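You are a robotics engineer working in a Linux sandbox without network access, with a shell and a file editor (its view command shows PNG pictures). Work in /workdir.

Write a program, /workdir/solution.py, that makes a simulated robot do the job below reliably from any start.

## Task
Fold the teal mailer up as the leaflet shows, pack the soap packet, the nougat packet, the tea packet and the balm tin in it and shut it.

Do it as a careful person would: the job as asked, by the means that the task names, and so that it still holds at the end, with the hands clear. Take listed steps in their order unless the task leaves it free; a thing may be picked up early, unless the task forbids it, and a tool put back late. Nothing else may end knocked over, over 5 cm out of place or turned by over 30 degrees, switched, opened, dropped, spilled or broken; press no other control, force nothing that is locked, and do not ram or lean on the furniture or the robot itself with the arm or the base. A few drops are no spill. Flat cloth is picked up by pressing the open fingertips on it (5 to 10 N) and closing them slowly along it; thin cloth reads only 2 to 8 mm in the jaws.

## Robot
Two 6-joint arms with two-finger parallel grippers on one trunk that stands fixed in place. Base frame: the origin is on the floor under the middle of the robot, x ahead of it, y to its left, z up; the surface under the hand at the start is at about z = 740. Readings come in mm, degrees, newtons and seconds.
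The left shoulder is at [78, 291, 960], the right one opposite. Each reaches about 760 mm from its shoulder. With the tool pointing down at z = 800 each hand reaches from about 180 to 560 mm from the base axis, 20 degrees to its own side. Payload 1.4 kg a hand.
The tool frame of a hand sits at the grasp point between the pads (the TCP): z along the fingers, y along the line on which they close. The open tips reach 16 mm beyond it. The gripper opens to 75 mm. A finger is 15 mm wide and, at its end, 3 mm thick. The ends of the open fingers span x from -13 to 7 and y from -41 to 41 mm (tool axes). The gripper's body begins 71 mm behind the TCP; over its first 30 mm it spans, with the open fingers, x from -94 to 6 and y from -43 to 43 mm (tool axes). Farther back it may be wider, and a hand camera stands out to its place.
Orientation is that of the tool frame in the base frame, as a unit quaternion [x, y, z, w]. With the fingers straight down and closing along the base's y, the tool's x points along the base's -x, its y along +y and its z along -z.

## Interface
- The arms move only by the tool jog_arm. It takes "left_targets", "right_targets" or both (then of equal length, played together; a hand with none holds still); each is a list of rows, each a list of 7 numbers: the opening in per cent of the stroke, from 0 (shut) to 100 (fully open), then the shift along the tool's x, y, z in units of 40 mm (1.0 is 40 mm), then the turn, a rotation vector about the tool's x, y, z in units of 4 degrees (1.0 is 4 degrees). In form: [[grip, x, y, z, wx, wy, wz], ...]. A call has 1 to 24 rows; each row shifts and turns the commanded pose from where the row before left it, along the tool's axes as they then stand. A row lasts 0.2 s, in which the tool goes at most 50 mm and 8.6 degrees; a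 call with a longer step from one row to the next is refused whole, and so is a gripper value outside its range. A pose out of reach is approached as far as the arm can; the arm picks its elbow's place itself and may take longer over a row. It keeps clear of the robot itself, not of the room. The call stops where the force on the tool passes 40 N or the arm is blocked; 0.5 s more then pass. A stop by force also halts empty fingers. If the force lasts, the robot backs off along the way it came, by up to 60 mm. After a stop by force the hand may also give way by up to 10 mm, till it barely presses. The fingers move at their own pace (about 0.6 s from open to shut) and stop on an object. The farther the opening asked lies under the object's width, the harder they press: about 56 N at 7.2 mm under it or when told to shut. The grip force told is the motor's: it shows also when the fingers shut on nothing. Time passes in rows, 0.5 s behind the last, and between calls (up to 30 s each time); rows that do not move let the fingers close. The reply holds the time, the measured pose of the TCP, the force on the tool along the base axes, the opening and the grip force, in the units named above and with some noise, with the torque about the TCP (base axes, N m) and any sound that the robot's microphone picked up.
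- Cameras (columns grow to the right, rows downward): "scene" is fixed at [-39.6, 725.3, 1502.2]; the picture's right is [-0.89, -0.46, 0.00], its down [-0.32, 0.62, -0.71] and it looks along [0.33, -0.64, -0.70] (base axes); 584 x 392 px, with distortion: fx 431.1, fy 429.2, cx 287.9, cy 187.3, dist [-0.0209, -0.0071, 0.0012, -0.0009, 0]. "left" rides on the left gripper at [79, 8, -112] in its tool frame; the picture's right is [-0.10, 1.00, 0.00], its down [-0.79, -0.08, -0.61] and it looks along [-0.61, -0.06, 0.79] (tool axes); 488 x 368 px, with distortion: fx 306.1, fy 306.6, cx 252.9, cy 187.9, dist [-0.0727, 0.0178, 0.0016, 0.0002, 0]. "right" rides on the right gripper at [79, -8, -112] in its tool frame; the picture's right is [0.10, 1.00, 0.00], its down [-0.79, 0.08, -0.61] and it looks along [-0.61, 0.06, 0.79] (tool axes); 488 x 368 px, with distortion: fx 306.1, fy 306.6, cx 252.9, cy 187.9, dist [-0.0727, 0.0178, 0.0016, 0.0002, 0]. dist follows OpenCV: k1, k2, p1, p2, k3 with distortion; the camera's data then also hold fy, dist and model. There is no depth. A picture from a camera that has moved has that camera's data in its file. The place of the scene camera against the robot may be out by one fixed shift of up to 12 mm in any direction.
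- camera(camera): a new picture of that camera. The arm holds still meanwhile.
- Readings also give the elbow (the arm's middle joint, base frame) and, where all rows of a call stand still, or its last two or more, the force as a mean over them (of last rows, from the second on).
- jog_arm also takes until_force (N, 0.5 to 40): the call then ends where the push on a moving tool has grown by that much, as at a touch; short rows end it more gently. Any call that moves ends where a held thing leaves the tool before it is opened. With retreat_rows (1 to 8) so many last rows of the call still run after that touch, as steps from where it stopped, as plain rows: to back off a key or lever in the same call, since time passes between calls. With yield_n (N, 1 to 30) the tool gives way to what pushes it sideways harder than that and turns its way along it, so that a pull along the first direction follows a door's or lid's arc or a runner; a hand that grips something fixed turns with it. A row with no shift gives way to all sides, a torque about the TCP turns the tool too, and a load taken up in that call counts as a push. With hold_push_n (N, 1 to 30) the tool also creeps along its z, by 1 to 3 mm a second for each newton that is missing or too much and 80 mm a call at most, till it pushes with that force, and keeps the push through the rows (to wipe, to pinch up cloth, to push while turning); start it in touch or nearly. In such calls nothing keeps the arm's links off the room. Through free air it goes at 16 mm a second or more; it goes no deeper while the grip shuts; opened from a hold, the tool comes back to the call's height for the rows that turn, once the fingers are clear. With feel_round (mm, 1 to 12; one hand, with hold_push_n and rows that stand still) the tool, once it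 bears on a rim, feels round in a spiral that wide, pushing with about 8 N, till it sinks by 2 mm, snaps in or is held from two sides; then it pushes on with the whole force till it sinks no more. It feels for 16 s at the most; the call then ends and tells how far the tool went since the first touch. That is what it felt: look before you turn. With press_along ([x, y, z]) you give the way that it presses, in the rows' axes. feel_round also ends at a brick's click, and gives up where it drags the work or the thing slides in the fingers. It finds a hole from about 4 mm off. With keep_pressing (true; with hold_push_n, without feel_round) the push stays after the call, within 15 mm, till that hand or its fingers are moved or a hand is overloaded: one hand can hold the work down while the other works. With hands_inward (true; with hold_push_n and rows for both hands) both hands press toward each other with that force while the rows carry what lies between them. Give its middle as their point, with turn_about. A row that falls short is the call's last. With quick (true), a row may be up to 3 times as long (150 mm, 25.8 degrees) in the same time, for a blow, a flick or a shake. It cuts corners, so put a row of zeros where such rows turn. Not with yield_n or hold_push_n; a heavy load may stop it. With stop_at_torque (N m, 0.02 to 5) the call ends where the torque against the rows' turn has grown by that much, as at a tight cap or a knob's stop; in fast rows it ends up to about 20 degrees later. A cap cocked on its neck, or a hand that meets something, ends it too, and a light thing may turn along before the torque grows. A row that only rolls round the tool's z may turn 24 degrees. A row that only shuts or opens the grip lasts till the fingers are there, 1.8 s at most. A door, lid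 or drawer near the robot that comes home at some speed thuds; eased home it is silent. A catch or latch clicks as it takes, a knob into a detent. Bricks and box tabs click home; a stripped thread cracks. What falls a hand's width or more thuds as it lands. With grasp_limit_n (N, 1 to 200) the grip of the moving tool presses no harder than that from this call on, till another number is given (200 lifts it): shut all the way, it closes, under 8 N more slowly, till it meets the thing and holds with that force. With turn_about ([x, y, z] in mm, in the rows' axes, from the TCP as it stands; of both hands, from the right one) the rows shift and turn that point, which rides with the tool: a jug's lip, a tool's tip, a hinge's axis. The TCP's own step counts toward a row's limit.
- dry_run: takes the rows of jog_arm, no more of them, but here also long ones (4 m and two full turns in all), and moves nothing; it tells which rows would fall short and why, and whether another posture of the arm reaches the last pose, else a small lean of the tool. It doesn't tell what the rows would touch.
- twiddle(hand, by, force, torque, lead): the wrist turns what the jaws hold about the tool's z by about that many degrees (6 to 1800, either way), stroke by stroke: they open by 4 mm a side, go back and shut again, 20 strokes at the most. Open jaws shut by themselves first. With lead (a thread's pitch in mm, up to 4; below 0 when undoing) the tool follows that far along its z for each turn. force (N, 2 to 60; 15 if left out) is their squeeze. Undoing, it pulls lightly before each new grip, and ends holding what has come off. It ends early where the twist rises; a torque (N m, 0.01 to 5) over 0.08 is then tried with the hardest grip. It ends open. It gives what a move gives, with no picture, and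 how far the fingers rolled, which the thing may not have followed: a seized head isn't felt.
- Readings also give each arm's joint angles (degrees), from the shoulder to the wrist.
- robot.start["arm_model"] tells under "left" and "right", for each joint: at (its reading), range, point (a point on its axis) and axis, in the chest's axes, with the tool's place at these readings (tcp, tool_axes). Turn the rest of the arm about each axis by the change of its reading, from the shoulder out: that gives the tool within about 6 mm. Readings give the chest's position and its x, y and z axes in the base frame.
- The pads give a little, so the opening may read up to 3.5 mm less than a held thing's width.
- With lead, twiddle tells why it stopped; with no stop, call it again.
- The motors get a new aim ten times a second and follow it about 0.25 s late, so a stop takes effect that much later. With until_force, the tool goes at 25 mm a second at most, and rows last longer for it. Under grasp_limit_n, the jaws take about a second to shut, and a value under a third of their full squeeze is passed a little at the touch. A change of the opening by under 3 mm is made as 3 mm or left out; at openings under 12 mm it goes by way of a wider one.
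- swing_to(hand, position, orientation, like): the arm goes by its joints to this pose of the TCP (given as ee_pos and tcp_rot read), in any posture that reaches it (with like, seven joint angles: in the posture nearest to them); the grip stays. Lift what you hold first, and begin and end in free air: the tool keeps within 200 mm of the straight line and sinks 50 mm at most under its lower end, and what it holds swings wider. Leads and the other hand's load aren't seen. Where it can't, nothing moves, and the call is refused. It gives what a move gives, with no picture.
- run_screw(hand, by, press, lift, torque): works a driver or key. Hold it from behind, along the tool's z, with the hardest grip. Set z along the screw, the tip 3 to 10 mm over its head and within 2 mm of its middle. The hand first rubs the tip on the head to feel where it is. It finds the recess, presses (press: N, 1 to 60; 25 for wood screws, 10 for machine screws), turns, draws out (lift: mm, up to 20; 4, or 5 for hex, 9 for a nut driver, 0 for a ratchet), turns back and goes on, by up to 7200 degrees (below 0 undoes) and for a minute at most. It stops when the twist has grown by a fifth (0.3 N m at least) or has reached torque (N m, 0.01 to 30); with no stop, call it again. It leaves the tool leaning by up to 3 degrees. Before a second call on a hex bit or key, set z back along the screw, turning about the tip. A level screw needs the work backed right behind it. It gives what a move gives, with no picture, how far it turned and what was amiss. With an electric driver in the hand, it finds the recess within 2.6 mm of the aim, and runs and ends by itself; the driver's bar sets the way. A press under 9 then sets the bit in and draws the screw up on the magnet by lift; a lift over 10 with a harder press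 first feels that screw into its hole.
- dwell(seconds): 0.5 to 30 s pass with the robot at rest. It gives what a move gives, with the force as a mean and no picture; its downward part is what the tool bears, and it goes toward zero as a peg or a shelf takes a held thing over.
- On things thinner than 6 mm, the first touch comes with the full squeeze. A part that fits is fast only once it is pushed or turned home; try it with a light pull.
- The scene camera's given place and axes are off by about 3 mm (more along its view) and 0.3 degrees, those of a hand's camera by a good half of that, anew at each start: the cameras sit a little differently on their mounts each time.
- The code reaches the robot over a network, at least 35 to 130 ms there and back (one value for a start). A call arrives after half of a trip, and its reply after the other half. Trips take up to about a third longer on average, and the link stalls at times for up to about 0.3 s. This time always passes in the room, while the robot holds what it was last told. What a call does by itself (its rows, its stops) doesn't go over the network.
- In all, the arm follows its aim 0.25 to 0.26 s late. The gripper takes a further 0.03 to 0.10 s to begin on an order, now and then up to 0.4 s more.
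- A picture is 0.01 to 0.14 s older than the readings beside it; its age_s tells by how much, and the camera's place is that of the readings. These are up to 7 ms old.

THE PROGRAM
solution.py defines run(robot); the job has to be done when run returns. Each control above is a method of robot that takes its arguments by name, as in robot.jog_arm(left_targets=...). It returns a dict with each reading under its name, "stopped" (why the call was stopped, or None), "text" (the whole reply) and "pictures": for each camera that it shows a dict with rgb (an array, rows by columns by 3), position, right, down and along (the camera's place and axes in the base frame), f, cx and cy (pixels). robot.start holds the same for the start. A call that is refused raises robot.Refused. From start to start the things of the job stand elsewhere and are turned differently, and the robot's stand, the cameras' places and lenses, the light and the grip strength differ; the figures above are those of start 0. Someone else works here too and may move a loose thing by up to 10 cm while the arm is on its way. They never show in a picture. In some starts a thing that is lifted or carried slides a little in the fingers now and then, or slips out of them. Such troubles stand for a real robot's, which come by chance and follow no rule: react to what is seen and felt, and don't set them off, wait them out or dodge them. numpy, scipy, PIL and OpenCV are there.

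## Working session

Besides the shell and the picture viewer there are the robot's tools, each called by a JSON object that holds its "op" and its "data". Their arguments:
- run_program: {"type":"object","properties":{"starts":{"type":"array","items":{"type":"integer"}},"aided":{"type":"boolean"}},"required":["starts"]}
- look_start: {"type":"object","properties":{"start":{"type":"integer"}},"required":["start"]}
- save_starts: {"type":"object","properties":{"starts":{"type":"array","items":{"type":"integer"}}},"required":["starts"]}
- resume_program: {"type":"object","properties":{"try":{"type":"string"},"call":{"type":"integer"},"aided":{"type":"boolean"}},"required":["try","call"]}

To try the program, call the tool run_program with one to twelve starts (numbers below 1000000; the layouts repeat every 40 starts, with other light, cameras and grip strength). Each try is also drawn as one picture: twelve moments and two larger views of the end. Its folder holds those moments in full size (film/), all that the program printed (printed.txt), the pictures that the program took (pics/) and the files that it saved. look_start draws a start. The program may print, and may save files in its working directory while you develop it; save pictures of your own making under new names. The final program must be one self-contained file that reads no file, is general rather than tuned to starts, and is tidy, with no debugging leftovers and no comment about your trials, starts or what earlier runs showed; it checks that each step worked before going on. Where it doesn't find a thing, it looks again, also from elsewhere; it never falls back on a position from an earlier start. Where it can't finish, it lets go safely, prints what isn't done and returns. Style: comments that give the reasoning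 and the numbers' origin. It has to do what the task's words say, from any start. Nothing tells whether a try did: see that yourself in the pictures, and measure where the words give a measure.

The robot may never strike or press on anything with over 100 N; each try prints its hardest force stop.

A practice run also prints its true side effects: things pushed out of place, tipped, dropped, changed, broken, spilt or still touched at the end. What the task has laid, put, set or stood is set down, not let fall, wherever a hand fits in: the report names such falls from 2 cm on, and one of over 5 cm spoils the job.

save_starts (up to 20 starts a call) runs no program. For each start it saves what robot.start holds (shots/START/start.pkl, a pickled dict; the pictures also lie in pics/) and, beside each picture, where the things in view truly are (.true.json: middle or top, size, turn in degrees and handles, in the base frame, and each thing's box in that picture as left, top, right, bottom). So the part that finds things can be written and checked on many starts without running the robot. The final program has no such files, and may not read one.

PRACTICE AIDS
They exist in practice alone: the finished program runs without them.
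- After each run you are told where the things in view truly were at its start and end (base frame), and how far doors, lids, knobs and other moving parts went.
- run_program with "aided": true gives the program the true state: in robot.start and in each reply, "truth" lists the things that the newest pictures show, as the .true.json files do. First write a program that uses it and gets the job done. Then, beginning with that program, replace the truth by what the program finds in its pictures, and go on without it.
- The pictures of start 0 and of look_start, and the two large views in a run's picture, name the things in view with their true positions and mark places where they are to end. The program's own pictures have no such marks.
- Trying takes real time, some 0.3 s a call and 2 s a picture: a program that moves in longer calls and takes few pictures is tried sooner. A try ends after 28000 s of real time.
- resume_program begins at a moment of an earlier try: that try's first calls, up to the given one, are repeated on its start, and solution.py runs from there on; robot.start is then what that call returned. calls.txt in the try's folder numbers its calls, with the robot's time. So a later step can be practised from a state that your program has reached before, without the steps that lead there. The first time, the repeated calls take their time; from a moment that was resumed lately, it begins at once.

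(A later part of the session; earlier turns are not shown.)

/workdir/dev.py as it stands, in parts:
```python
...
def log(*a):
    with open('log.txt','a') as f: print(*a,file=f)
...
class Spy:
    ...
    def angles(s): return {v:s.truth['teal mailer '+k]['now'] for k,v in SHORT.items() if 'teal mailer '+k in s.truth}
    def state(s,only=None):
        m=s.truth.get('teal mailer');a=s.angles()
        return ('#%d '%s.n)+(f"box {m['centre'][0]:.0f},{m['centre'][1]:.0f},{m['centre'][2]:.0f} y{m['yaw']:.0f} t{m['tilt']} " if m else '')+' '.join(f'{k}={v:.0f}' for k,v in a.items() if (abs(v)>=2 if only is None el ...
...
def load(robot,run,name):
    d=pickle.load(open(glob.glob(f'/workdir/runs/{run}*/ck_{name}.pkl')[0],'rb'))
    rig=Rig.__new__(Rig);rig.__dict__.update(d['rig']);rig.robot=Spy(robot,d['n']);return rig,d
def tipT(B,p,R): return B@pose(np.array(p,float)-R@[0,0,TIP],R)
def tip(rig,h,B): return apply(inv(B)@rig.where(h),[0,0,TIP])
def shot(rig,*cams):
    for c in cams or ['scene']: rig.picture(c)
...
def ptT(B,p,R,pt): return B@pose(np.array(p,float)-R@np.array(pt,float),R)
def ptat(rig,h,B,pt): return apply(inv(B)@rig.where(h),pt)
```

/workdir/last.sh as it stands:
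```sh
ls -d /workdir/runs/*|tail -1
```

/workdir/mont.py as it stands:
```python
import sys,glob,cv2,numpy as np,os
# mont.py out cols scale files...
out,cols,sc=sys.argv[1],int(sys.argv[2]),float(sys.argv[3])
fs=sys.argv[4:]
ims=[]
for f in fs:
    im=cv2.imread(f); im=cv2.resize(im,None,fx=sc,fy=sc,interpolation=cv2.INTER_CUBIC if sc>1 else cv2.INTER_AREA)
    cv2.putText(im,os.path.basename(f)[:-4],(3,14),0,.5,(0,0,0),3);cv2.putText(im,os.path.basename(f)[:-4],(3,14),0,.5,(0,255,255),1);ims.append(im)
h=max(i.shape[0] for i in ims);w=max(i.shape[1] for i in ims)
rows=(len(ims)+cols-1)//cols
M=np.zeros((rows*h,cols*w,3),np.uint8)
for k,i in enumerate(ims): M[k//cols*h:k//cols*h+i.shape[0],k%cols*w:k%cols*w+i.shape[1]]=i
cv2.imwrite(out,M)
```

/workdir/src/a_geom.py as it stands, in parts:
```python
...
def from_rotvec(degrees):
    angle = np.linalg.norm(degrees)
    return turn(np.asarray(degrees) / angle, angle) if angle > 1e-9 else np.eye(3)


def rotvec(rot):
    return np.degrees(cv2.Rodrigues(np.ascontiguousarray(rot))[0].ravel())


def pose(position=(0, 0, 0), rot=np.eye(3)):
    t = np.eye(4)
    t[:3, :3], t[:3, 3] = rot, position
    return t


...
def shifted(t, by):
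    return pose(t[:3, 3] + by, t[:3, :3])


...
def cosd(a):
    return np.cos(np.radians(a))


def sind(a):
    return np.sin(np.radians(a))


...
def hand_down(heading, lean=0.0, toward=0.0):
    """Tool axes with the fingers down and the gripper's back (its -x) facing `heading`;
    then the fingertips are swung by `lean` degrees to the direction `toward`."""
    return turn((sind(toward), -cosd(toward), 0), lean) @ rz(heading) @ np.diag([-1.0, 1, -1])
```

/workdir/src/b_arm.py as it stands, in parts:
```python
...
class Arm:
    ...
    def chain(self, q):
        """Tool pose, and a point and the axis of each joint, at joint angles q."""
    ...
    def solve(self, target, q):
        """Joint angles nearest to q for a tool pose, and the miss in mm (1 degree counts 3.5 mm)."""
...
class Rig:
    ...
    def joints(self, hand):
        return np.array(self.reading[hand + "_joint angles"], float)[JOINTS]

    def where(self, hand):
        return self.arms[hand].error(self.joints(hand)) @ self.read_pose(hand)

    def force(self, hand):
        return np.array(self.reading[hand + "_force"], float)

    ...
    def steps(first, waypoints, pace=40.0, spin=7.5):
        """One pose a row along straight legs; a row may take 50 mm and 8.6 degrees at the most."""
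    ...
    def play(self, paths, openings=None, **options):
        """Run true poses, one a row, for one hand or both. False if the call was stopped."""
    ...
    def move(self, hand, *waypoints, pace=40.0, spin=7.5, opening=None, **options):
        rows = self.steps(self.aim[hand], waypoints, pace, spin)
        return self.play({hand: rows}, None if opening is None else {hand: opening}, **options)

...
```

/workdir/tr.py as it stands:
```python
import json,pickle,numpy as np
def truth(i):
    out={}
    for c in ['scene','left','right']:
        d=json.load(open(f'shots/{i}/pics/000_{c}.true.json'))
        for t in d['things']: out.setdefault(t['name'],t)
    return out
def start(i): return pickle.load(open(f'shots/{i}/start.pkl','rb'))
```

{"op": "resume_program", "data": {"try": "012_start15", "call": 49, "aided": true}}

```text
start 15: the program ran to its end; ended at 100 s after 29 calls; force stops 1, the hardest at 40 N; side effects: welcome mailer is still touched; picture: runs/013_start15/film.png
truly, at the start (base frame, mm): teal mailer middle [333.0, -41.0, 741.0], turned -85.0 degrees; soap packet middle [413.0, 387.0, 751.0], turned -46.0 degrees; teal mailer inside top [337.0, -41.0, 743.0], turned -85.0 degrees; nougat packet middle [245.0, 243.0, 750.0], turned 126.0 degrees; tea packet middle [601.0, -251.0, 751.0], turned -11.0 degrees; balm tin middle [394.0, -432.0, 751.0], turned 116.0 degrees; teal mailer left wall top middle [319.0, 118.0, 741.0], turned to 0.0 degrees (shut 90.0, open 0.0); teal mailer left outer wall middle [322.0, 86.0, 741.0], turned to -0.0 degrees (shut 90.0, open 0.0); teal mailer left inner wall middle [316.0, 150.0, 741.0], turned to 0.0 degrees (shut 90.0, open 0.0); teal mailer left front ear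 middle [239.0, 71.0, 741.0], turned to -0.0 degrees (shut 90.0, open 0.0); teal mailer left back ear middle [406.0, 86.0, 741.0], turned to 0.0 degrees (shut 90.0, open 0.0); teal mailer right front ear middle [260.0, -168.0, 741.0], turned to -0.0 degrees (shut 90.0, open 0.0); teal mailer right outer wall middle [345.0, -168.0, 741.0], turned to -0.0 degrees (shut 90.0, open 0.0); teal mailer right wall top middle [348.0, -200.0, 741.0], turned to 0.0 degrees (shut 90.0, open 0.0); teal mailer right inner wall middle [350.0, -232.0, 741.0], turned to 0.0 degrees (shut 90.0, open 0.0); teal mailer front wall middle [248.0, -49.0, 741.0], turned to 0.0 degrees (shut 90.0, open 0.0)
truly, at the end (base frame, mm): teal mailer middle [373.0, -39.0, 741.0], turned -92.0 degrees; soap packet middle [413.0, 387.0, 751.0], turned -46.0 degrees; teal mailer inside top [377.0, -39.0, 743.0], turned -92.0 degrees; nougat packet middle [245.0, 243.0, 750.0], turned 126.0 degrees; tea packet middle [601.0, -251.0, 751.0], turned -11.0 degrees; balm tin middle [394.0, -432.0, 751.0], turned 116.0 degrees; teal mailer right outer wall middle [368.0, -166.0, 742.0], turned to 0.0 degrees (shut 90.0, open 0.0); teal mailer front wall middle [288.0, -36.0, 742.0], turned to 0.5 degrees (shut 90.0, open 0.0); teal mailer right back ear middle [453.0, -162.0, 742.0], turned to 0.0 degrees (shut 90.0, open 0.0); teal mailer right wall top middle [367.0, -199.0, 742.0], turned to -0.0 degrees (shut 90.0, open 0.0); teal mailer left front ear middle [293.0, 84.0, 742.0], turned to 0.0 degrees (shut 90.0, open 0.0); teal mailer back wall middle [458.0, -42.0, 741.0], turned to 0.0 degrees (shut 90.0, open 0.0); teal mailer right inner wall middle [366.0, -231.0, 742.0], turned to 0.0 degrees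 (shut 90.0, open 0.0); teal mailer right front ear middle [285.0, -156.0, 742.0], turned to 0.0 degrees (shut 90.0, open 0.0); teal mailer left outer wall middle [377.0, 88.0, 742.0], turned to 0.0 degrees (shut 90.0, open 0.0); teal mailer right lid wing middle [539.0, -153.0, 742.0], turned to 0.0 degrees (shut 90.0, open 0.0)
truly, parts that move: teal mailer left wall top turns from 90 (shut) to 0 (open) degrees: 0 at the start, 0 to 0 on the way, -0 at the end; teal mailer left outer wall turns from 90 (shut) to 0 (open) degrees: -0 at the start, -0 to -0 on the way, 0 at the end; teal mailer left inner wall turns from 90 (shut) to 0 (open) degrees: 0 at the start, 0 to 0 on the way, 0 at the end; teal mailer left front ear turns from 90 (shut) to 0 (open) degrees: -0 at the start, -0 to -0 on the way, 0 at the end; teal mailer left back ear turns from 90 (shut) to 0 (open) degrees: 0 at the start, 0 to 0 on the way, 0 at the end; teal mailer right front ear turns from 90 (shut) to 0 (open) degrees: -0 at the start, -0 to -0 on the way, 0 at the end; teal mailer right outer wall turns from 90 (shut) to 0 (open) degrees: -0 at the start, -0 to 0.1 on the way, 0 at the end; teal mailer right wall top turns from 90 (shut) to 0 (open) degrees: 0 at the start, 0 to 0 on the way, -0 at the end
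```

```bash
cd /workdir; d=$(./last.sh); cat $d/log.txt; python3 mont.py v/a.png 4 .8 $(ls $d/pics/*.png | tail -4)
```

```text
60 10 [ -40.2 -122.8    1.9] [-0.9  0.9  5.2]
[ -41.8 -114.     1.4] [-3.6  2.2  3. ] #53 box 371,-41,741 y-91 t0 
0 [ -41.9 -111.9    1.8] [-3.   1.9  1.3] #55 box 371,-40,741 y-91 t0 
3 [ -41.8 -111.9    2.1] [-2.4  1.2  1.4] #56 box 371,-40,741 y-91 t0 
6 [ -41.7 -111.6    2.3] [-1.9 -0.9 -0.8] #57 box 371,-40,741 y-91 t0 
10 [ -41.8 -111.7    2.8] [-0.5  0.3 -1.8] #58 box 371,-40,741 y-91 t0 
15 [ -40.3 -107.4   11.5] [ 0.2 -0.7 -1. ] #59 box 371,-40,741 y-91 t0 
  off #60 box 371,-40,741 y-91 t0 
60 3 [ -39.1 -121.9    1.3] [-1.5  0.8  5.4]
[ -39.3 -111.4    1.8] [-4.2  1.2  2.3] #63 box 371,-40,741 y-91 t0 
0 [ -39.2 -111.3    2.2] [-2.1 -0.2  0.9] #64 box 371,-40,741 y-91 t0 
3 [ -39.3 -111.3    2.7] [-1.3 -0.2 -0.9] #65 box 371,-40,741 y-91 t0 
6 [ -41.4 -109.9    2.9] [-1.6 -1.4 -0.7] #66 box 372,-40,741 y-92 t0 
10 [ -41.9 -108.7    5.9] [-1.8  0.5  0. ] #67 box 372,-40,741 y-92 t0 
15 [ -41.8 -106.6   11.1] [-1.9  4.2  0.9] #68 box 372,-40,741 y-92 t0 
  off #69 box 372,-40,741 y-92 t0 
60 25 [ -39.4 -123.7    3.5] [0.1 0.4 5. ]
[ -40.5 -120.5    3.3] [-5.6  1.8  6.1] #72 box 372,-40,741 y-92 t0 
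0 [ -42.  -109.4    4.3] [-1.8  1.2  2.2] #73 box 373,-39,741 y-92 t0 
3 [ -41.9 -109.4    4.5] [-1.2  1.1  1.3] #74 box 373,-39,741 y-92 t0 
6 [ -41.9 -109.5    4.6] [-3.   2.2  1.2] #75 box 373,-39,741 y-92 t0 
10 [ -42.2 -109.6    5.1] [-0.7  0.2  0.1] #76 box 373,-39,741 y-92 t0 
15 [ -41.8 -106.5    9.9] [-0.1 -0.3 -1.7] #77 box 373,-39,741 y-92 t0 
  off #78 box 373,-39,741 y-92 t0 
47.12225914001465
```

```bash
cd /workdir; cat > stiff.py <<'E'
from dev import *
from tr import start
np.set_printoptions(precision=2)
for s in [8,11]:
  R=pickle.load(open(f'runs/004_start{s}/recs.pkl','rb'));st=start(s)
  for h in HANDS:
    a=Arm(st,h);D=[];Tq=[];DQ=[];G=[]
    # offset of tracked cmd at start is unknown but small
    prev=None
    for r in R:
        if r['cam']!=h: continue
        q=np.array(r['r'][h+'_joint angles'])[JOINTS]
        Tm=pose(r['r'][h+'_ee_pos'],Rotation.from_quat(r['r'][h+'_tcp_rot']).as_matrix())
        qm,_=a.solve(Tm,q);qc,_=a.solve(r['cmd'][h],q)
        T,P,A=a.chain(q);F=np.array(r['r'][h+'_force']);M=np.array(r['r'][h+'_wrist_torque'])
        tau=np.cross(A,T[:3,3]-P)@F/1000+A@M
        if prev is not None: D.append(qm-qc);Tq.append(tau);DQ.append(q-prev)
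        prev=q
    D=np.array(D);Tq=np.array(Tq);DQ=np.array(DQ)
    k=[np.polyfit(np.radians(D[:,j]),Tq[:,j],1)[0] for j in range(6)]
    c=[np.corrcoef(D[:,j],Tq[:,j])[0,1] for j in range(6)]
    print(s,h,'kp',np.array(k),'corr',np.array(c))
    print('    lag deg',(-D*np.sign(DQ)).mean(0),'sd',(-D*np.sign(DQ)).std(0),'tau fr',(-Tq*np.sign(DQ)).mean(0))
E
python3 stiff.py
```

```text
8 left kp [-40.89 -22.54  12.74   4.92   4.41   2.54] corr [-0.23 -0.42  0.14  0.05  0.15  0.12]
    lag deg [0.04 0.19 0.12 0.03 0.19 0.28] sd [0.13 0.4  0.59 0.46 0.18 0.2 ] tau fr [-0.   -0.06  0.28 -0.13  0.02  0.01]
8 right kp [-39.4  -22.94  22.75  -8.48  13.71   7.48] corr [-0.42 -0.37  0.22 -0.08  0.42  0.45]
    lag deg [ 0.13  0.28  0.03 -0.1   0.1   0.35] sd [0.14 0.38 0.63 0.48 0.23 0.34] tau fr [-0.03 -0.09  0.23 -0.06  0.04  0.05]
11 left kp [ 36.54 -13.03  33.32 -21.4   -2.36   2.61] corr [ 0.38 -0.31  0.37 -0.3  -0.12  0.19]
    lag deg [0.13 0.23 0.27 0.04 0.15 0.26] sd [0.11 0.43 0.48 0.52 0.17 0.19] tau fr [ 0.13 -0.01  0.22 -0.15 -0.01  0.01]
11 right kp [20.75 -3.44 14.41  3.41 -3.56  2.17] corr [ 0.21 -0.07  0.14  0.03 -0.2   0.11]
    lag deg [0.09 0.22 0.16 0.06 0.22 0.19] sd [0.12 0.37 0.47 0.39 0.18 0.21] tau fr [ 0.04 -0.06  0.3  -0.13  0.   -0.02]
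```

```bash
cd /workdir; cat > stiff.py <<'E'
from dev import *
from tr import start
np.set_printoptions(precision=2)
for s in [8,11]:
  R=pickle.load(open(f'runs/004_start{s}/recs.pkl','rb'));st=start(s)
  for h in HANDS:
    a=Arm(st,h);Rs=[r for r in R if r['cam']==h]
    T0=pose(st[h+'_ee_pos'],Rotation.from_quat(st[h+'_tcp_rot']).as_matrix())
    Q=np.array([np.array(r['r'][h+'_joint angles'])[JOINTS] for r in Rs])
    Tm=[pose(r['r'][h+'_ee_pos'],Rotation.from_quat(r['r'][h+'_tcp_rot']).as_matrix()) for r in Rs]
    qm=np.array([a.solve(t,q)[0] for t,q in zip(Tm,Q)])
    S=np.sign(np.diff(Q,axis=0,prepend=Q[:1]))
    def D(x): 
        Dm=T0@pose(x[:3],from_rotvec(x[3:6]))@inv(T0)
        return qm-np.array([a.solve(Dm@r['cmd'][h],q)[0] for r,q in zip(Rs,Q)])
    f=least_squares(lambda x:(D(x)+S*x[6:])[1:].ravel(),np.zeros(12)+.01,diff_step=None,x_scale=1,jac='3-point',loss='soft_l1',f_scale=.2,max_nfev=8)
    d=D(f.x);Tq=[]
    for r,q in zip(Rs,Q):
        T,P,A=a.chain(q);Tq.append(np.cross(A,T[:3,3]-P)@np.array(r['r'][h+'_force'])/1000+A@np.array(r['r'][h+'_wrist_torque']))
    Tq=np.array(Tq)
    print(s,h,'x',f.x[:6],'to down',rotvec(T0[:3,:3].T@hand_down(0)),'lag',f.x[6:],'res',f.fun.reshape(-1,6).std(0))
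    print('   kp',np.array([np.polyfit(np.radians(d[:,j]),Tq[:,j],1)[0] for j in range(6)]),'corr',np.array([np.corrcoef(d[:,j],Tq[:,j])[0,1] for j in range(6)]),'tau sd',Tq.std(0))
E
python3 stiff.py
```

```text
8 left x [-0.14 -0.4   0.54 -0.04  0.04  0.04] to down [-0.23 -0.34 -0.34] lag [0.04 0.22 0.18 0.07 0.19 0.29] res [0.12 0.36 0.57 0.46 0.18 0.2 ]
   kp [-51.25 -24.72  16.34   9.28   4.39   2.66] corr [-0.31 -0.46  0.17  0.09  0.15  0.14] tau sd [0.41 0.39 0.98 0.84 0.13 0.13]
8 right x [ 1.    0.52  0.51 -0.05 -0.19  0.23] to down [ 0.11 -0.23  0.  ] lag [ 0.12  0.29  0.06 -0.03  0.14  0.34] res [0.13 0.33 0.5  0.39 0.2  0.2 ]
   kp [-28.45 -27.37  33.65 -15.42  11.39   7.05] corr [-0.33 -0.4   0.28 -0.14  0.37  0.43] tau sd [0.3  0.49 1.06 0.76 0.13 0.12]
11 left x [ 0.55  0.1   0.24  0.16 -0.14 -0.11] to down [0.   0.23 0.  ] lag [0.14 0.25 0.17 0.09 0.16 0.24] res [0.1  0.38 0.36 0.41 0.18 0.17]
   kp [ 41.84 -13.    40.7  -23.1   -4.82   2.65] corr [ 0.44 -0.3   0.4  -0.31 -0.26  0.2 ] tau sd [0.28 0.32 0.71 0.54 0.08 0.07]
11 right x [ 0.53 -0.08 -0.26  0.13  0.17  0.14] to down [ 0.23 -0.23 -0.11] lag [0.1  0.29 0.17 0.03 0.24 0.19] res [0.13 0.37 0.4  0.34 0.18 0.17]
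   kp [12.53 -3.6  11.24 11.3  -4.28  2.64] corr [ 0.12 -0.07  0.1   0.1  -0.24  0.13] tau sd [0.28 0.36 0.86 0.7  0.09 0.09]
```

```bash
cd /workdir; cat >> dev.py <<'E'
def leanof(rig,h,B):
    z=(inv(B)@rig.where(h))[:3,2];return np.degrees([np.arctan2(z[0],-z[2]),np.arctan2(z[1],-z[2])])
E
cat > solution.py <<'E'
import sys; sys.path.insert(0,'/workdir')
from dev import *
def run(robot):
    t=time.time()
    rig,d=load(robot,'012','a');B=d['B'];spy=rig.robot
    L,R=HANDS
    rig.move(R,tipT(B,[70,20,-42],hand_down(135,25,180)),pace=15);log(rig.force(R))
    X=-30
    for op,lean,push in [(60,8,30)]:
        pt=[0,-op/2,TIP]
        P=lambda y,z,l=lean:ptT(B,[X,y,z],hand_down(0,l,90),pt)
        rig.move(L,P(-124,12),opening=op);rig.move(L,P(-124,-3),pace=4);log(op,lean,ptat(rig,L,B,pt),rig.force(L))
        for p in (10,20,30):
            rig.move(L,P(-114.6+p,-6,lean+p/6),pace=5);log(ptat(rig,L,B,pt),rig.force(L),leanof(rig,L,B),spy.state('F'))
        for z in [0,4,8,12,16,20,25]:
            rig.move(L,P(-114.6+push,z,lean+5),pace=2);log(z,ptat(rig,L,B,pt),rig.force(L),leanof(rig,L,B),spy.truth['teal mailer front wall']['now'],spy.state())
        shot(rig,L)
    if spy.angles().get('F',0)>4:
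      op=60;pt=[0,-op/2,TIP]
      for a in [60,90,110,130,150]:
        rig.move(L,*[ptT(B,[X,-56.4-44*cosd(b),44*sind(b)],hand_down(0,max(0,b-100)*.5,90),pt) for b in range(40,a+1,10)],pace=8);log(a,ptat(rig,L,B,pt),rig.force(L),spy.state())
        rig.move(L,*[ptT(B,[X,-56.4-48*cosd(b),48*sind(b)],hand_down(0,0,90),pt) for b in range(a,19,-10)],pace=12);log('  back',ptat(rig,L,B,pt),spy.state())
        spy.dwell(seconds=2);log('  2s',spy.state())
      shot(rig,L)
    log(time.time()-t)
E
```

```text
(no output)
```

{"op": "resume_program", "data": {"try": "012_start15", "call": 49, "aided": true}}

```text
start 15: the program ran to its end; ended at 83 s after 14 calls; force stops 0; side effects: welcome mailer is still touched; picture: runs/014_start15/film.png
truly, at the start (base frame, mm): teal mailer middle [333.0, -41.0, 741.0], turned -85.0 degrees; soap packet middle [413.0, 387.0, 751.0], turned -46.0 degrees; teal mailer inside top [337.0, -41.0, 743.0], turned -85.0 degrees; nougat packet middle [245.0, 243.0, 750.0], turned 126.0 degrees; tea packet middle [601.0, -251.0, 751.0], turned -11.0 degrees; balm tin middle [394.0, -432.0, 751.0], turned 116.0 degrees; teal mailer left wall top middle [319.0, 118.0, 741.0], turned to 0.0 degrees (shut 90.0, open 0.0); teal mailer left outer wall middle [322.0, 86.0, 741.0], turned to -0.0 degrees (shut 90.0, open 0.0); teal mailer left inner wall middle [316.0, 150.0, 741.0], turned to 0.0 degrees (shut 90.0, open 0.0); teal mailer left front ear middle [239.0, 71.0, 741.0], turned to -0.0 degrees (shut 90.0, open 0.0); teal mailer left back ear middle [406.0, 86.0, 741.0], turned to 0.0 degrees (shut 90.0, open 0.0); teal mailer right front ear middle [260.0, -168.0, 741.0], turned to -0.0 degrees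 (shut 90.0, open 0.0); teal mailer right outer wall middle [345.0, -168.0, 741.0], turned to -0.0 degrees (shut 90.0, open 0.0); teal mailer right wall top middle [348.0, -200.0, 741.0], turned to 0.0 degrees (shut 90.0, open 0.0); teal mailer right inner wall middle [350.0, -232.0, 741.0], turned to 0.0 degrees (shut 90.0, open 0.0); teal mailer front wall middle [248.0, -49.0, 741.0], turned to 0.0 degrees (shut 90.0, open 0.0)
truly, at the end (base frame, mm): teal mailer middle [374.0, -38.0, 741.0], turned -93.0 degrees; soap packet middle [413.0, 387.0, 751.0], turned -46.0 degrees; teal mailer inside top [378.0, -39.0, 743.0], turned -93.0 degrees; nougat packet middle [245.0, 243.0, 750.0], turned 126.0 degrees; tea packet middle [601.0, -251.0, 751.0], turned -11.0 degrees; balm tin middle [394.0, -432.0, 751.0], turned 116.0 degrees; teal mailer front wall middle [289.0, -34.0, 742.0], turned to 1.3 degrees (shut 90.0, open 0.0); teal mailer right outer wall middle [368.0, -166.0, 742.0], turned to 0.0 degrees (shut 90.0, open 0.0); teal mailer right back ear middle [453.0, -162.0, 742.0], turned to 0.0 degrees (shut 90.0, open 0.0); teal mailer right wall top middle [367.0, -198.0, 742.0], turned to -0.0 degrees (shut 90.0, open 0.0); teal mailer back wall middle [460.0, -43.0, 742.0], turned to 0.0 degrees (shut 90.0, open 0.0); teal mailer left front ear middle [296.0, 85.0, 742.0], turned to 0.0 degrees (shut 90.0, open 0.0); teal mailer right inner wall middle [365.0, -230.0, 742.0], turned to 0.0 degrees (shut 90.0, open 0.0); teal mailer right front ear middle [284.0, -154.0, 742.0], turned to 0.0 degrees (shut 90.0, open 0.0); teal mailer left outer wall middle [380.0, 89.0, 742.0], turned to 0.0 degrees (shut 90.0, open 0.0); teal mailer right lid wing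 middle [539.0, -155.0, 742.0], turned to 0.0 degrees (shut 90.0, open 0.0)
truly, parts that move: teal mailer left wall top turns from 90 (shut) to 0 (open) degrees: 0 at the start, 0 to 0 on the way, 0 at the end; teal mailer left outer wall turns from 90 (shut) to 0 (open) degrees: -0 at the start, -0 to -0 on the way, 0 at the end; teal mailer left inner wall turns from 90 (shut) to 0 (open) degrees: 0 at the start, 0 to 0 on the way, 0 at the end; teal mailer left front ear turns from 90 (shut) to 0 (open) degrees: -0 at the start, -0 to -0 on the way, 0 at the end; teal mailer left back ear turns from 90 (shut) to 0 (open) degrees: 0 at the start, 0 to 0 on the way, 0 at the end; teal mailer right front ear turns from 90 (shut) to 0 (open) degrees: -0 at the start, -0 to -0 on the way, 0 at the end; teal mailer right outer wall turns from 90 (shut) to 0 (open) degrees: -0 at the start, -0 to -0 on the way, 0 at the end; teal mailer right wall top turns from 90 (shut) to 0 (open) degrees: 0 at the start, 0 to 0 on the way, -0 at the end
```

```bash
cd /workdir; d=$(./last.sh); cat $d/log.txt; python3 mont.py v/a.png 4 .8 $(ls $d/pics/*.png | tail -2)
```

```text
[-5.2 -7.7 26.7]
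60 8 [ -30.5 -123.6    1.7] [-0.6  1.1  5. ]
[ -31.  -121.5    1.3] [-3.6 -1.6  5.1] [-0.   6.6] #53 box 371,-40,741 y-91 t0 F=0
[ -30.9 -120.5    1. ] [-8.7  3.6  7. ] [-0.3  6.6] #54 box 371,-40,741 y-91 t0 F=0
[ -31.6 -113.4    1.2] [-6.6  1.5  6.8] [-0.3  7.4] #55 box 371,-40,741 y-91 t0 F=0
0 [ -32.4 -110.1    1.8] [-7.   0.8  5.4] [-0.4  8.1] 0.0 #56 box 371,-40,741 y-91 t0 
4 [ -32.4 -110.1    2.1] [-3.8 -0.9  2.6] [-0.5  8.2] 0.0 #57 box 371,-40,741 y-91 t0 
8 [ -35.1 -107.     2.6] [-2.9  0.8 -0.2] [-0.8  8.3] 0.0 #58 box 373,-39,741 y-92 t0 
12 [ -35.4 -106.8    3.2] [-3.5  0.3 -0.8] [-0.8  8.4] 0.5 #59 box 374,-39,741 y-92 t0 
16 [-34.4 -92.5  11.4] [ 0.   0.4 -0.9] [-0.7 11.4] 1.3 #60 box 374,-39,741 y-93 t0 
20 [-30.4 -88.9  15.8] [ 0.6  0.3 -1.8] [-0.1 12.1] 1.3 #61 box 374,-38,741 y-93 t0 
25 [-28.8 -87.8  21.2] [ 0.3 -1.5 -0.4] [ 0.3 12.3] 1.3 #62 box 374,-38,741 y-93 t0 
21.990882873535156
```

```bash
cd /workdir; cat > solution.py <<'E'
import sys; sys.path.insert(0,'/workdir')
from dev import *
def run(robot):
    t=time.time()
    rig,d=load(robot,'012','a');B=d['B'];spy=rig.robot
    L,R=HANDS;recs=[]
    rig.move(L,tipT(B,[-60,-128,60],hand_down(0,20,90)),pose([280,250,850],hand_down(-30)))
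    rng=np.random.default_rng(0)
    for p,Rr in [([70,20,0],hand_down(135,25,180)),([40,-60,0],hand_down(60,0,180)),([120,0,0],hand_down(180,0,180))]:
        rig.move(R,shifted(rig.aim[R],[0,0,0]) if 0 else pose([*rig.aim[R][:2,3],790],rig.aim[R][:3,:3]),tipT(B,[p[0],p[1],12],Rr));rig.move(R,tipT(B,[p[0],p[1],-5],Rr),pace=4)
        for k in range(10):
            z=-rng.uniform(15,45);o=rng.uniform(-1,1,2)*(-z)*.7
            rig.play({R:rig.steps(rig.aim[R],[tipT(B,[p[0]+o[0],p[1]+o[1],z],Rr)],20)+[tipT(B,[p[0]+o[0],p[1]+o[1],z],Rr)]*2})
            a=rig.arms[R];q=rig.joints(R);qc,_=a.solve(rig.command[R],q);T,P,A=a.chain(q)
            tau=np.cross(A,T[:3,3]-P)@rig.force(R)/1000+A@np.array(rig.reading['right_wrist_torque'])
            recs.append((q,q-qc,tau,rig.force(R),tip(rig,R,B)))
    pickle.dump(recs,open('k.pkl','wb'))
    np.set_printoptions(precision=2)
    D=np.array([r[1] for r in recs]);Tq=np.array([r[2] for r in recs])
    for j in range(6):
        k=np.polyfit(np.radians(D[:,j]),Tq[:,j],1);log(j,k,'range',np.ptp(D[:,j]),'res',np.std(Tq[:,j]-np.polyval(k,np.radians(D[:,j]))))
    for r in recs[:10]: log(*r[1:])
    log(time.time()-t)
E
```

```text
(no output)
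```

{"op": "resume_program", "data": {"try": "012_start15", "call": 49}}

```text
start 15: the program ran to its end; ended at 125 s after 37 calls; force stops 0; side effects: welcome mailer right side is still touched; picture: runs/015_start15/film.png
truly, at the start (base frame, mm): teal mailer middle [333.0, -41.0, 741.0], turned -85.0 degrees; soap packet middle [413.0, 387.0, 751.0], turned -46.0 degrees; teal mailer inside top [337.0, -41.0, 743.0], turned -85.0 degrees; nougat packet middle [245.0, 243.0, 750.0], turned 126.0 degrees; tea packet middle [601.0, -251.0, 751.0], turned -11.0 degrees; balm tin middle [394.0, -432.0, 751.0], turned 116.0 degrees; teal mailer left wall top middle [319.0, 118.0, 741.0], turned to 0.0 degrees (shut 90.0, open 0.0); teal mailer left outer wall middle [322.0, 86.0, 741.0], turned to -0.0 degrees (shut 90.0, open 0.0); teal mailer left inner wall middle [316.0, 150.0, 741.0], turned to 0.0 degrees (shut 90.0, open 0.0); teal mailer left front ear middle [239.0, 71.0, 741.0], turned to -0.0 degrees (shut 90.0, open 0.0); teal mailer left back ear middle [406.0, 86.0, 741.0], turned to 0.0 degrees (shut 90.0, open 0.0); teal mailer right front ear middle [260.0, -168.0, 741.0], turned to -0.0 degrees (shut 90.0, open 0.0); teal mailer right outer wall middle [345.0, -168.0, 741.0], turned to -0.0 degrees (shut 90.0, open 0.0); teal mailer right wall top middle [348.0, -200.0, 741.0], turned to 0.0 degrees (shut 90.0, open 0.0); teal mailer right inner wall middle [350.0, -232.0, 741.0], turned to 0.0 degrees (shut 90.0, open 0.0); teal mailer front wall middle [248.0, -49.0, 741.0], turned to 0.0 degrees (shut 90.0, open 0.0)
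truly, at the end (base frame, mm): teal mailer middle [370.0, -36.0, 742.0], turned -91.0 degrees; soap packet middle [413.0, 387.0, 751.0], turned -46.0 degrees; teal mailer inside top [374.0, -36.0, 743.0], turned -91.0 degrees; tea packet middle [601.0, -251.0, 751.0], turned -11.0 degrees; balm tin middle [394.0, -432.0, 751.0], turned 116.0 degrees; teal mailer right outer wall middle [368.0, -163.0, 741.0], turned to -0.0 degrees (shut 90.0, open 0.0); teal mailer right wall top middle [367.0, -195.0, 741.0], turned to 0.2 degrees (shut 90.0, open 0.0); teal mailer right inner wall middle [367.0, -227.0, 742.0], turned to 0.0 degrees (shut 90.0, open 0.0); teal mailer right back ear middle [452.0, -157.0, 742.0], turned to 0.0 degrees (shut 90.0, open 0.0); teal mailer right front ear middle [284.0, -154.0, 742.0], turned to 0.0 degrees (shut 90.0, open 0.0); teal mailer back wall middle [456.0, -37.0, 742.0], turned to 0.0 degrees (shut 90.0, open 0.0); teal mailer front wall middle [285.0, -34.0, 742.0], turned to 0.0 degrees (shut 90.0, open 0.0); teal mailer left inner wall middle [374.0, 156.0, 742.0], turned to 0.0 degrees (shut 90.0, open 0.0); teal mailer right lid wing middle [539.0, -147.0, 742.0], turned to 0.0 degrees (shut 90.0, open 0.0); teal mailer left wall top middle [373.0, 124.0, 742.0], turned to -0.0 degrees (shut 90.0, open 0.0); teal mailer left front ear middle [288.0, 86.0, 742.0], turned to 0.2 degrees (shut 90.0, open 0.0)
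truly, parts that move: teal mailer left wall top turns from 90 (shut) to 0 (open) degrees: 0 at the start, 0 to 0 on the way, -0 at the end; teal mailer left outer wall turns from 90 (shut) to 0 (open) degrees: -0 at the start, -0 to 0.1 on the way, 0.1 at the end; teal mailer left inner wall turns from 90 (shut) to 0 (open) degrees: 0 at the start, 0 to 0 on the way, 0 at the end; teal mailer left front ear turns from 90 (shut) to 0 (open) degrees: -0 at the start, -0 to 0.2 on the way, 0.2 at the end; teal mailer left back ear turns from 90 (shut) to 0 (open) degrees: 0 at the start, 0 to 0 on the way, 0 at the end; teal mailer right front ear turns from 90 (shut) to 0 (open) degrees: -0 at the start, -0 to -0 on the way, 0 at the end; teal mailer right outer wall turns from 90 (shut) to 0 (open) degrees: -0 at the start, -0 to -0 on the way, -0 at the end; teal mailer right wall top turns from 90 (shut) to 0 (open) degrees: 0 at the start, 0 to 0.2 on the way, 0.2 at the end
```

```bash
cd /workdir; d=$(./last.sh); cat $d/log.txt
```

```text
0 [66.73 -0.13] range 4.3234541690872454 res 0.34028717864670466
1 [77.25 -0.19] range 3.7964568301601105 res 0.7270941563024839
2 [74.12 -0.42] range 2.7349029736581656 res 0.3396541209751588
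3 [13.02 -0.38] range 10.30207628255005 res 0.3317472892065661
4 [11.15  0.06] range 9.774772088778427 res 0.1611023578820984
5 [9.48 0.  ] range 5.008324578268894 res 0.07270575178802169
[-2.47 -5.1  -2.21  5.15  0.03 -0.07] [-3.03 -8.06 -3.33  0.51  0.25 -0.08] [ 0.  -9.5 24.8] [66.49 20.4   2.33]
[ 0.05 -2.39 -0.28  3.18 -2.18  1.04] [ 0.31 -3.03 -0.68  0.79 -0.61  0.27] [-2.8 -0.6 10.4] [70.91 23.49  2.58]
[-0.49 -3.95 -1.9   5.85 -4.15  1.41] [-1.01 -7.02 -3.3   0.37 -0.73  0.2 ] [ 0.2 -3.2 20.7] [69.41 22.34  1.46]
[-0.89 -5.79 -2.47  1.6  -4.25  1.07] [-1.85 -8.24 -3.75  0.06 -0.67  0.17] [-0.6 -6.2 25.3] [69.23 20.36  2.04]
[-2.23 -5.78 -0.91 11.29 -0.44  0.88] [-2.6  -7.14 -1.33  2.25  0.05  0.17] [ -3.7 -10.1  24.4] [62.69 23.61  0.68]
[ 0.22 -2.66 -1.14  2.26 -2.97  1.31] [-0.52 -3.71 -1.94  0.06 -0.35  0.17] [ 0.6 -1.2 10.7] [67.23 24.5   2.91]
[-1.39 -3.55 -1.44  1.8  -1.56  0.21] [-1.64 -5.06 -2.79 -0.19 -0.06 -0.01] [ 1.8 -4.1 14.3] [63.89 22.35  3.13]
[ 0.05 -3.06 -0.12  2.04 -2.08  1.2 ] [ 0.12 -2.73 -0.32  0.9  -0.57  0.29] [-3.4 -1.4  9.9] [66.25 23.99  3.03]
[-0.43 -4.49 -0.41  8.92 -3.03  1.2 ] [-0.62 -5.47 -0.77  1.94 -0.73  0.35] [-4.9 -4.8 19.2] [65.1  24.5   0.94]
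[-0.38 -5.15 -1.75  7.69 -5.97  2.46] [-1.3  -7.61 -2.93  0.95 -0.89  0.37] [-1.3 -4.7 23.4] [66.01 24.1   0.75]
73.11071467399597
```

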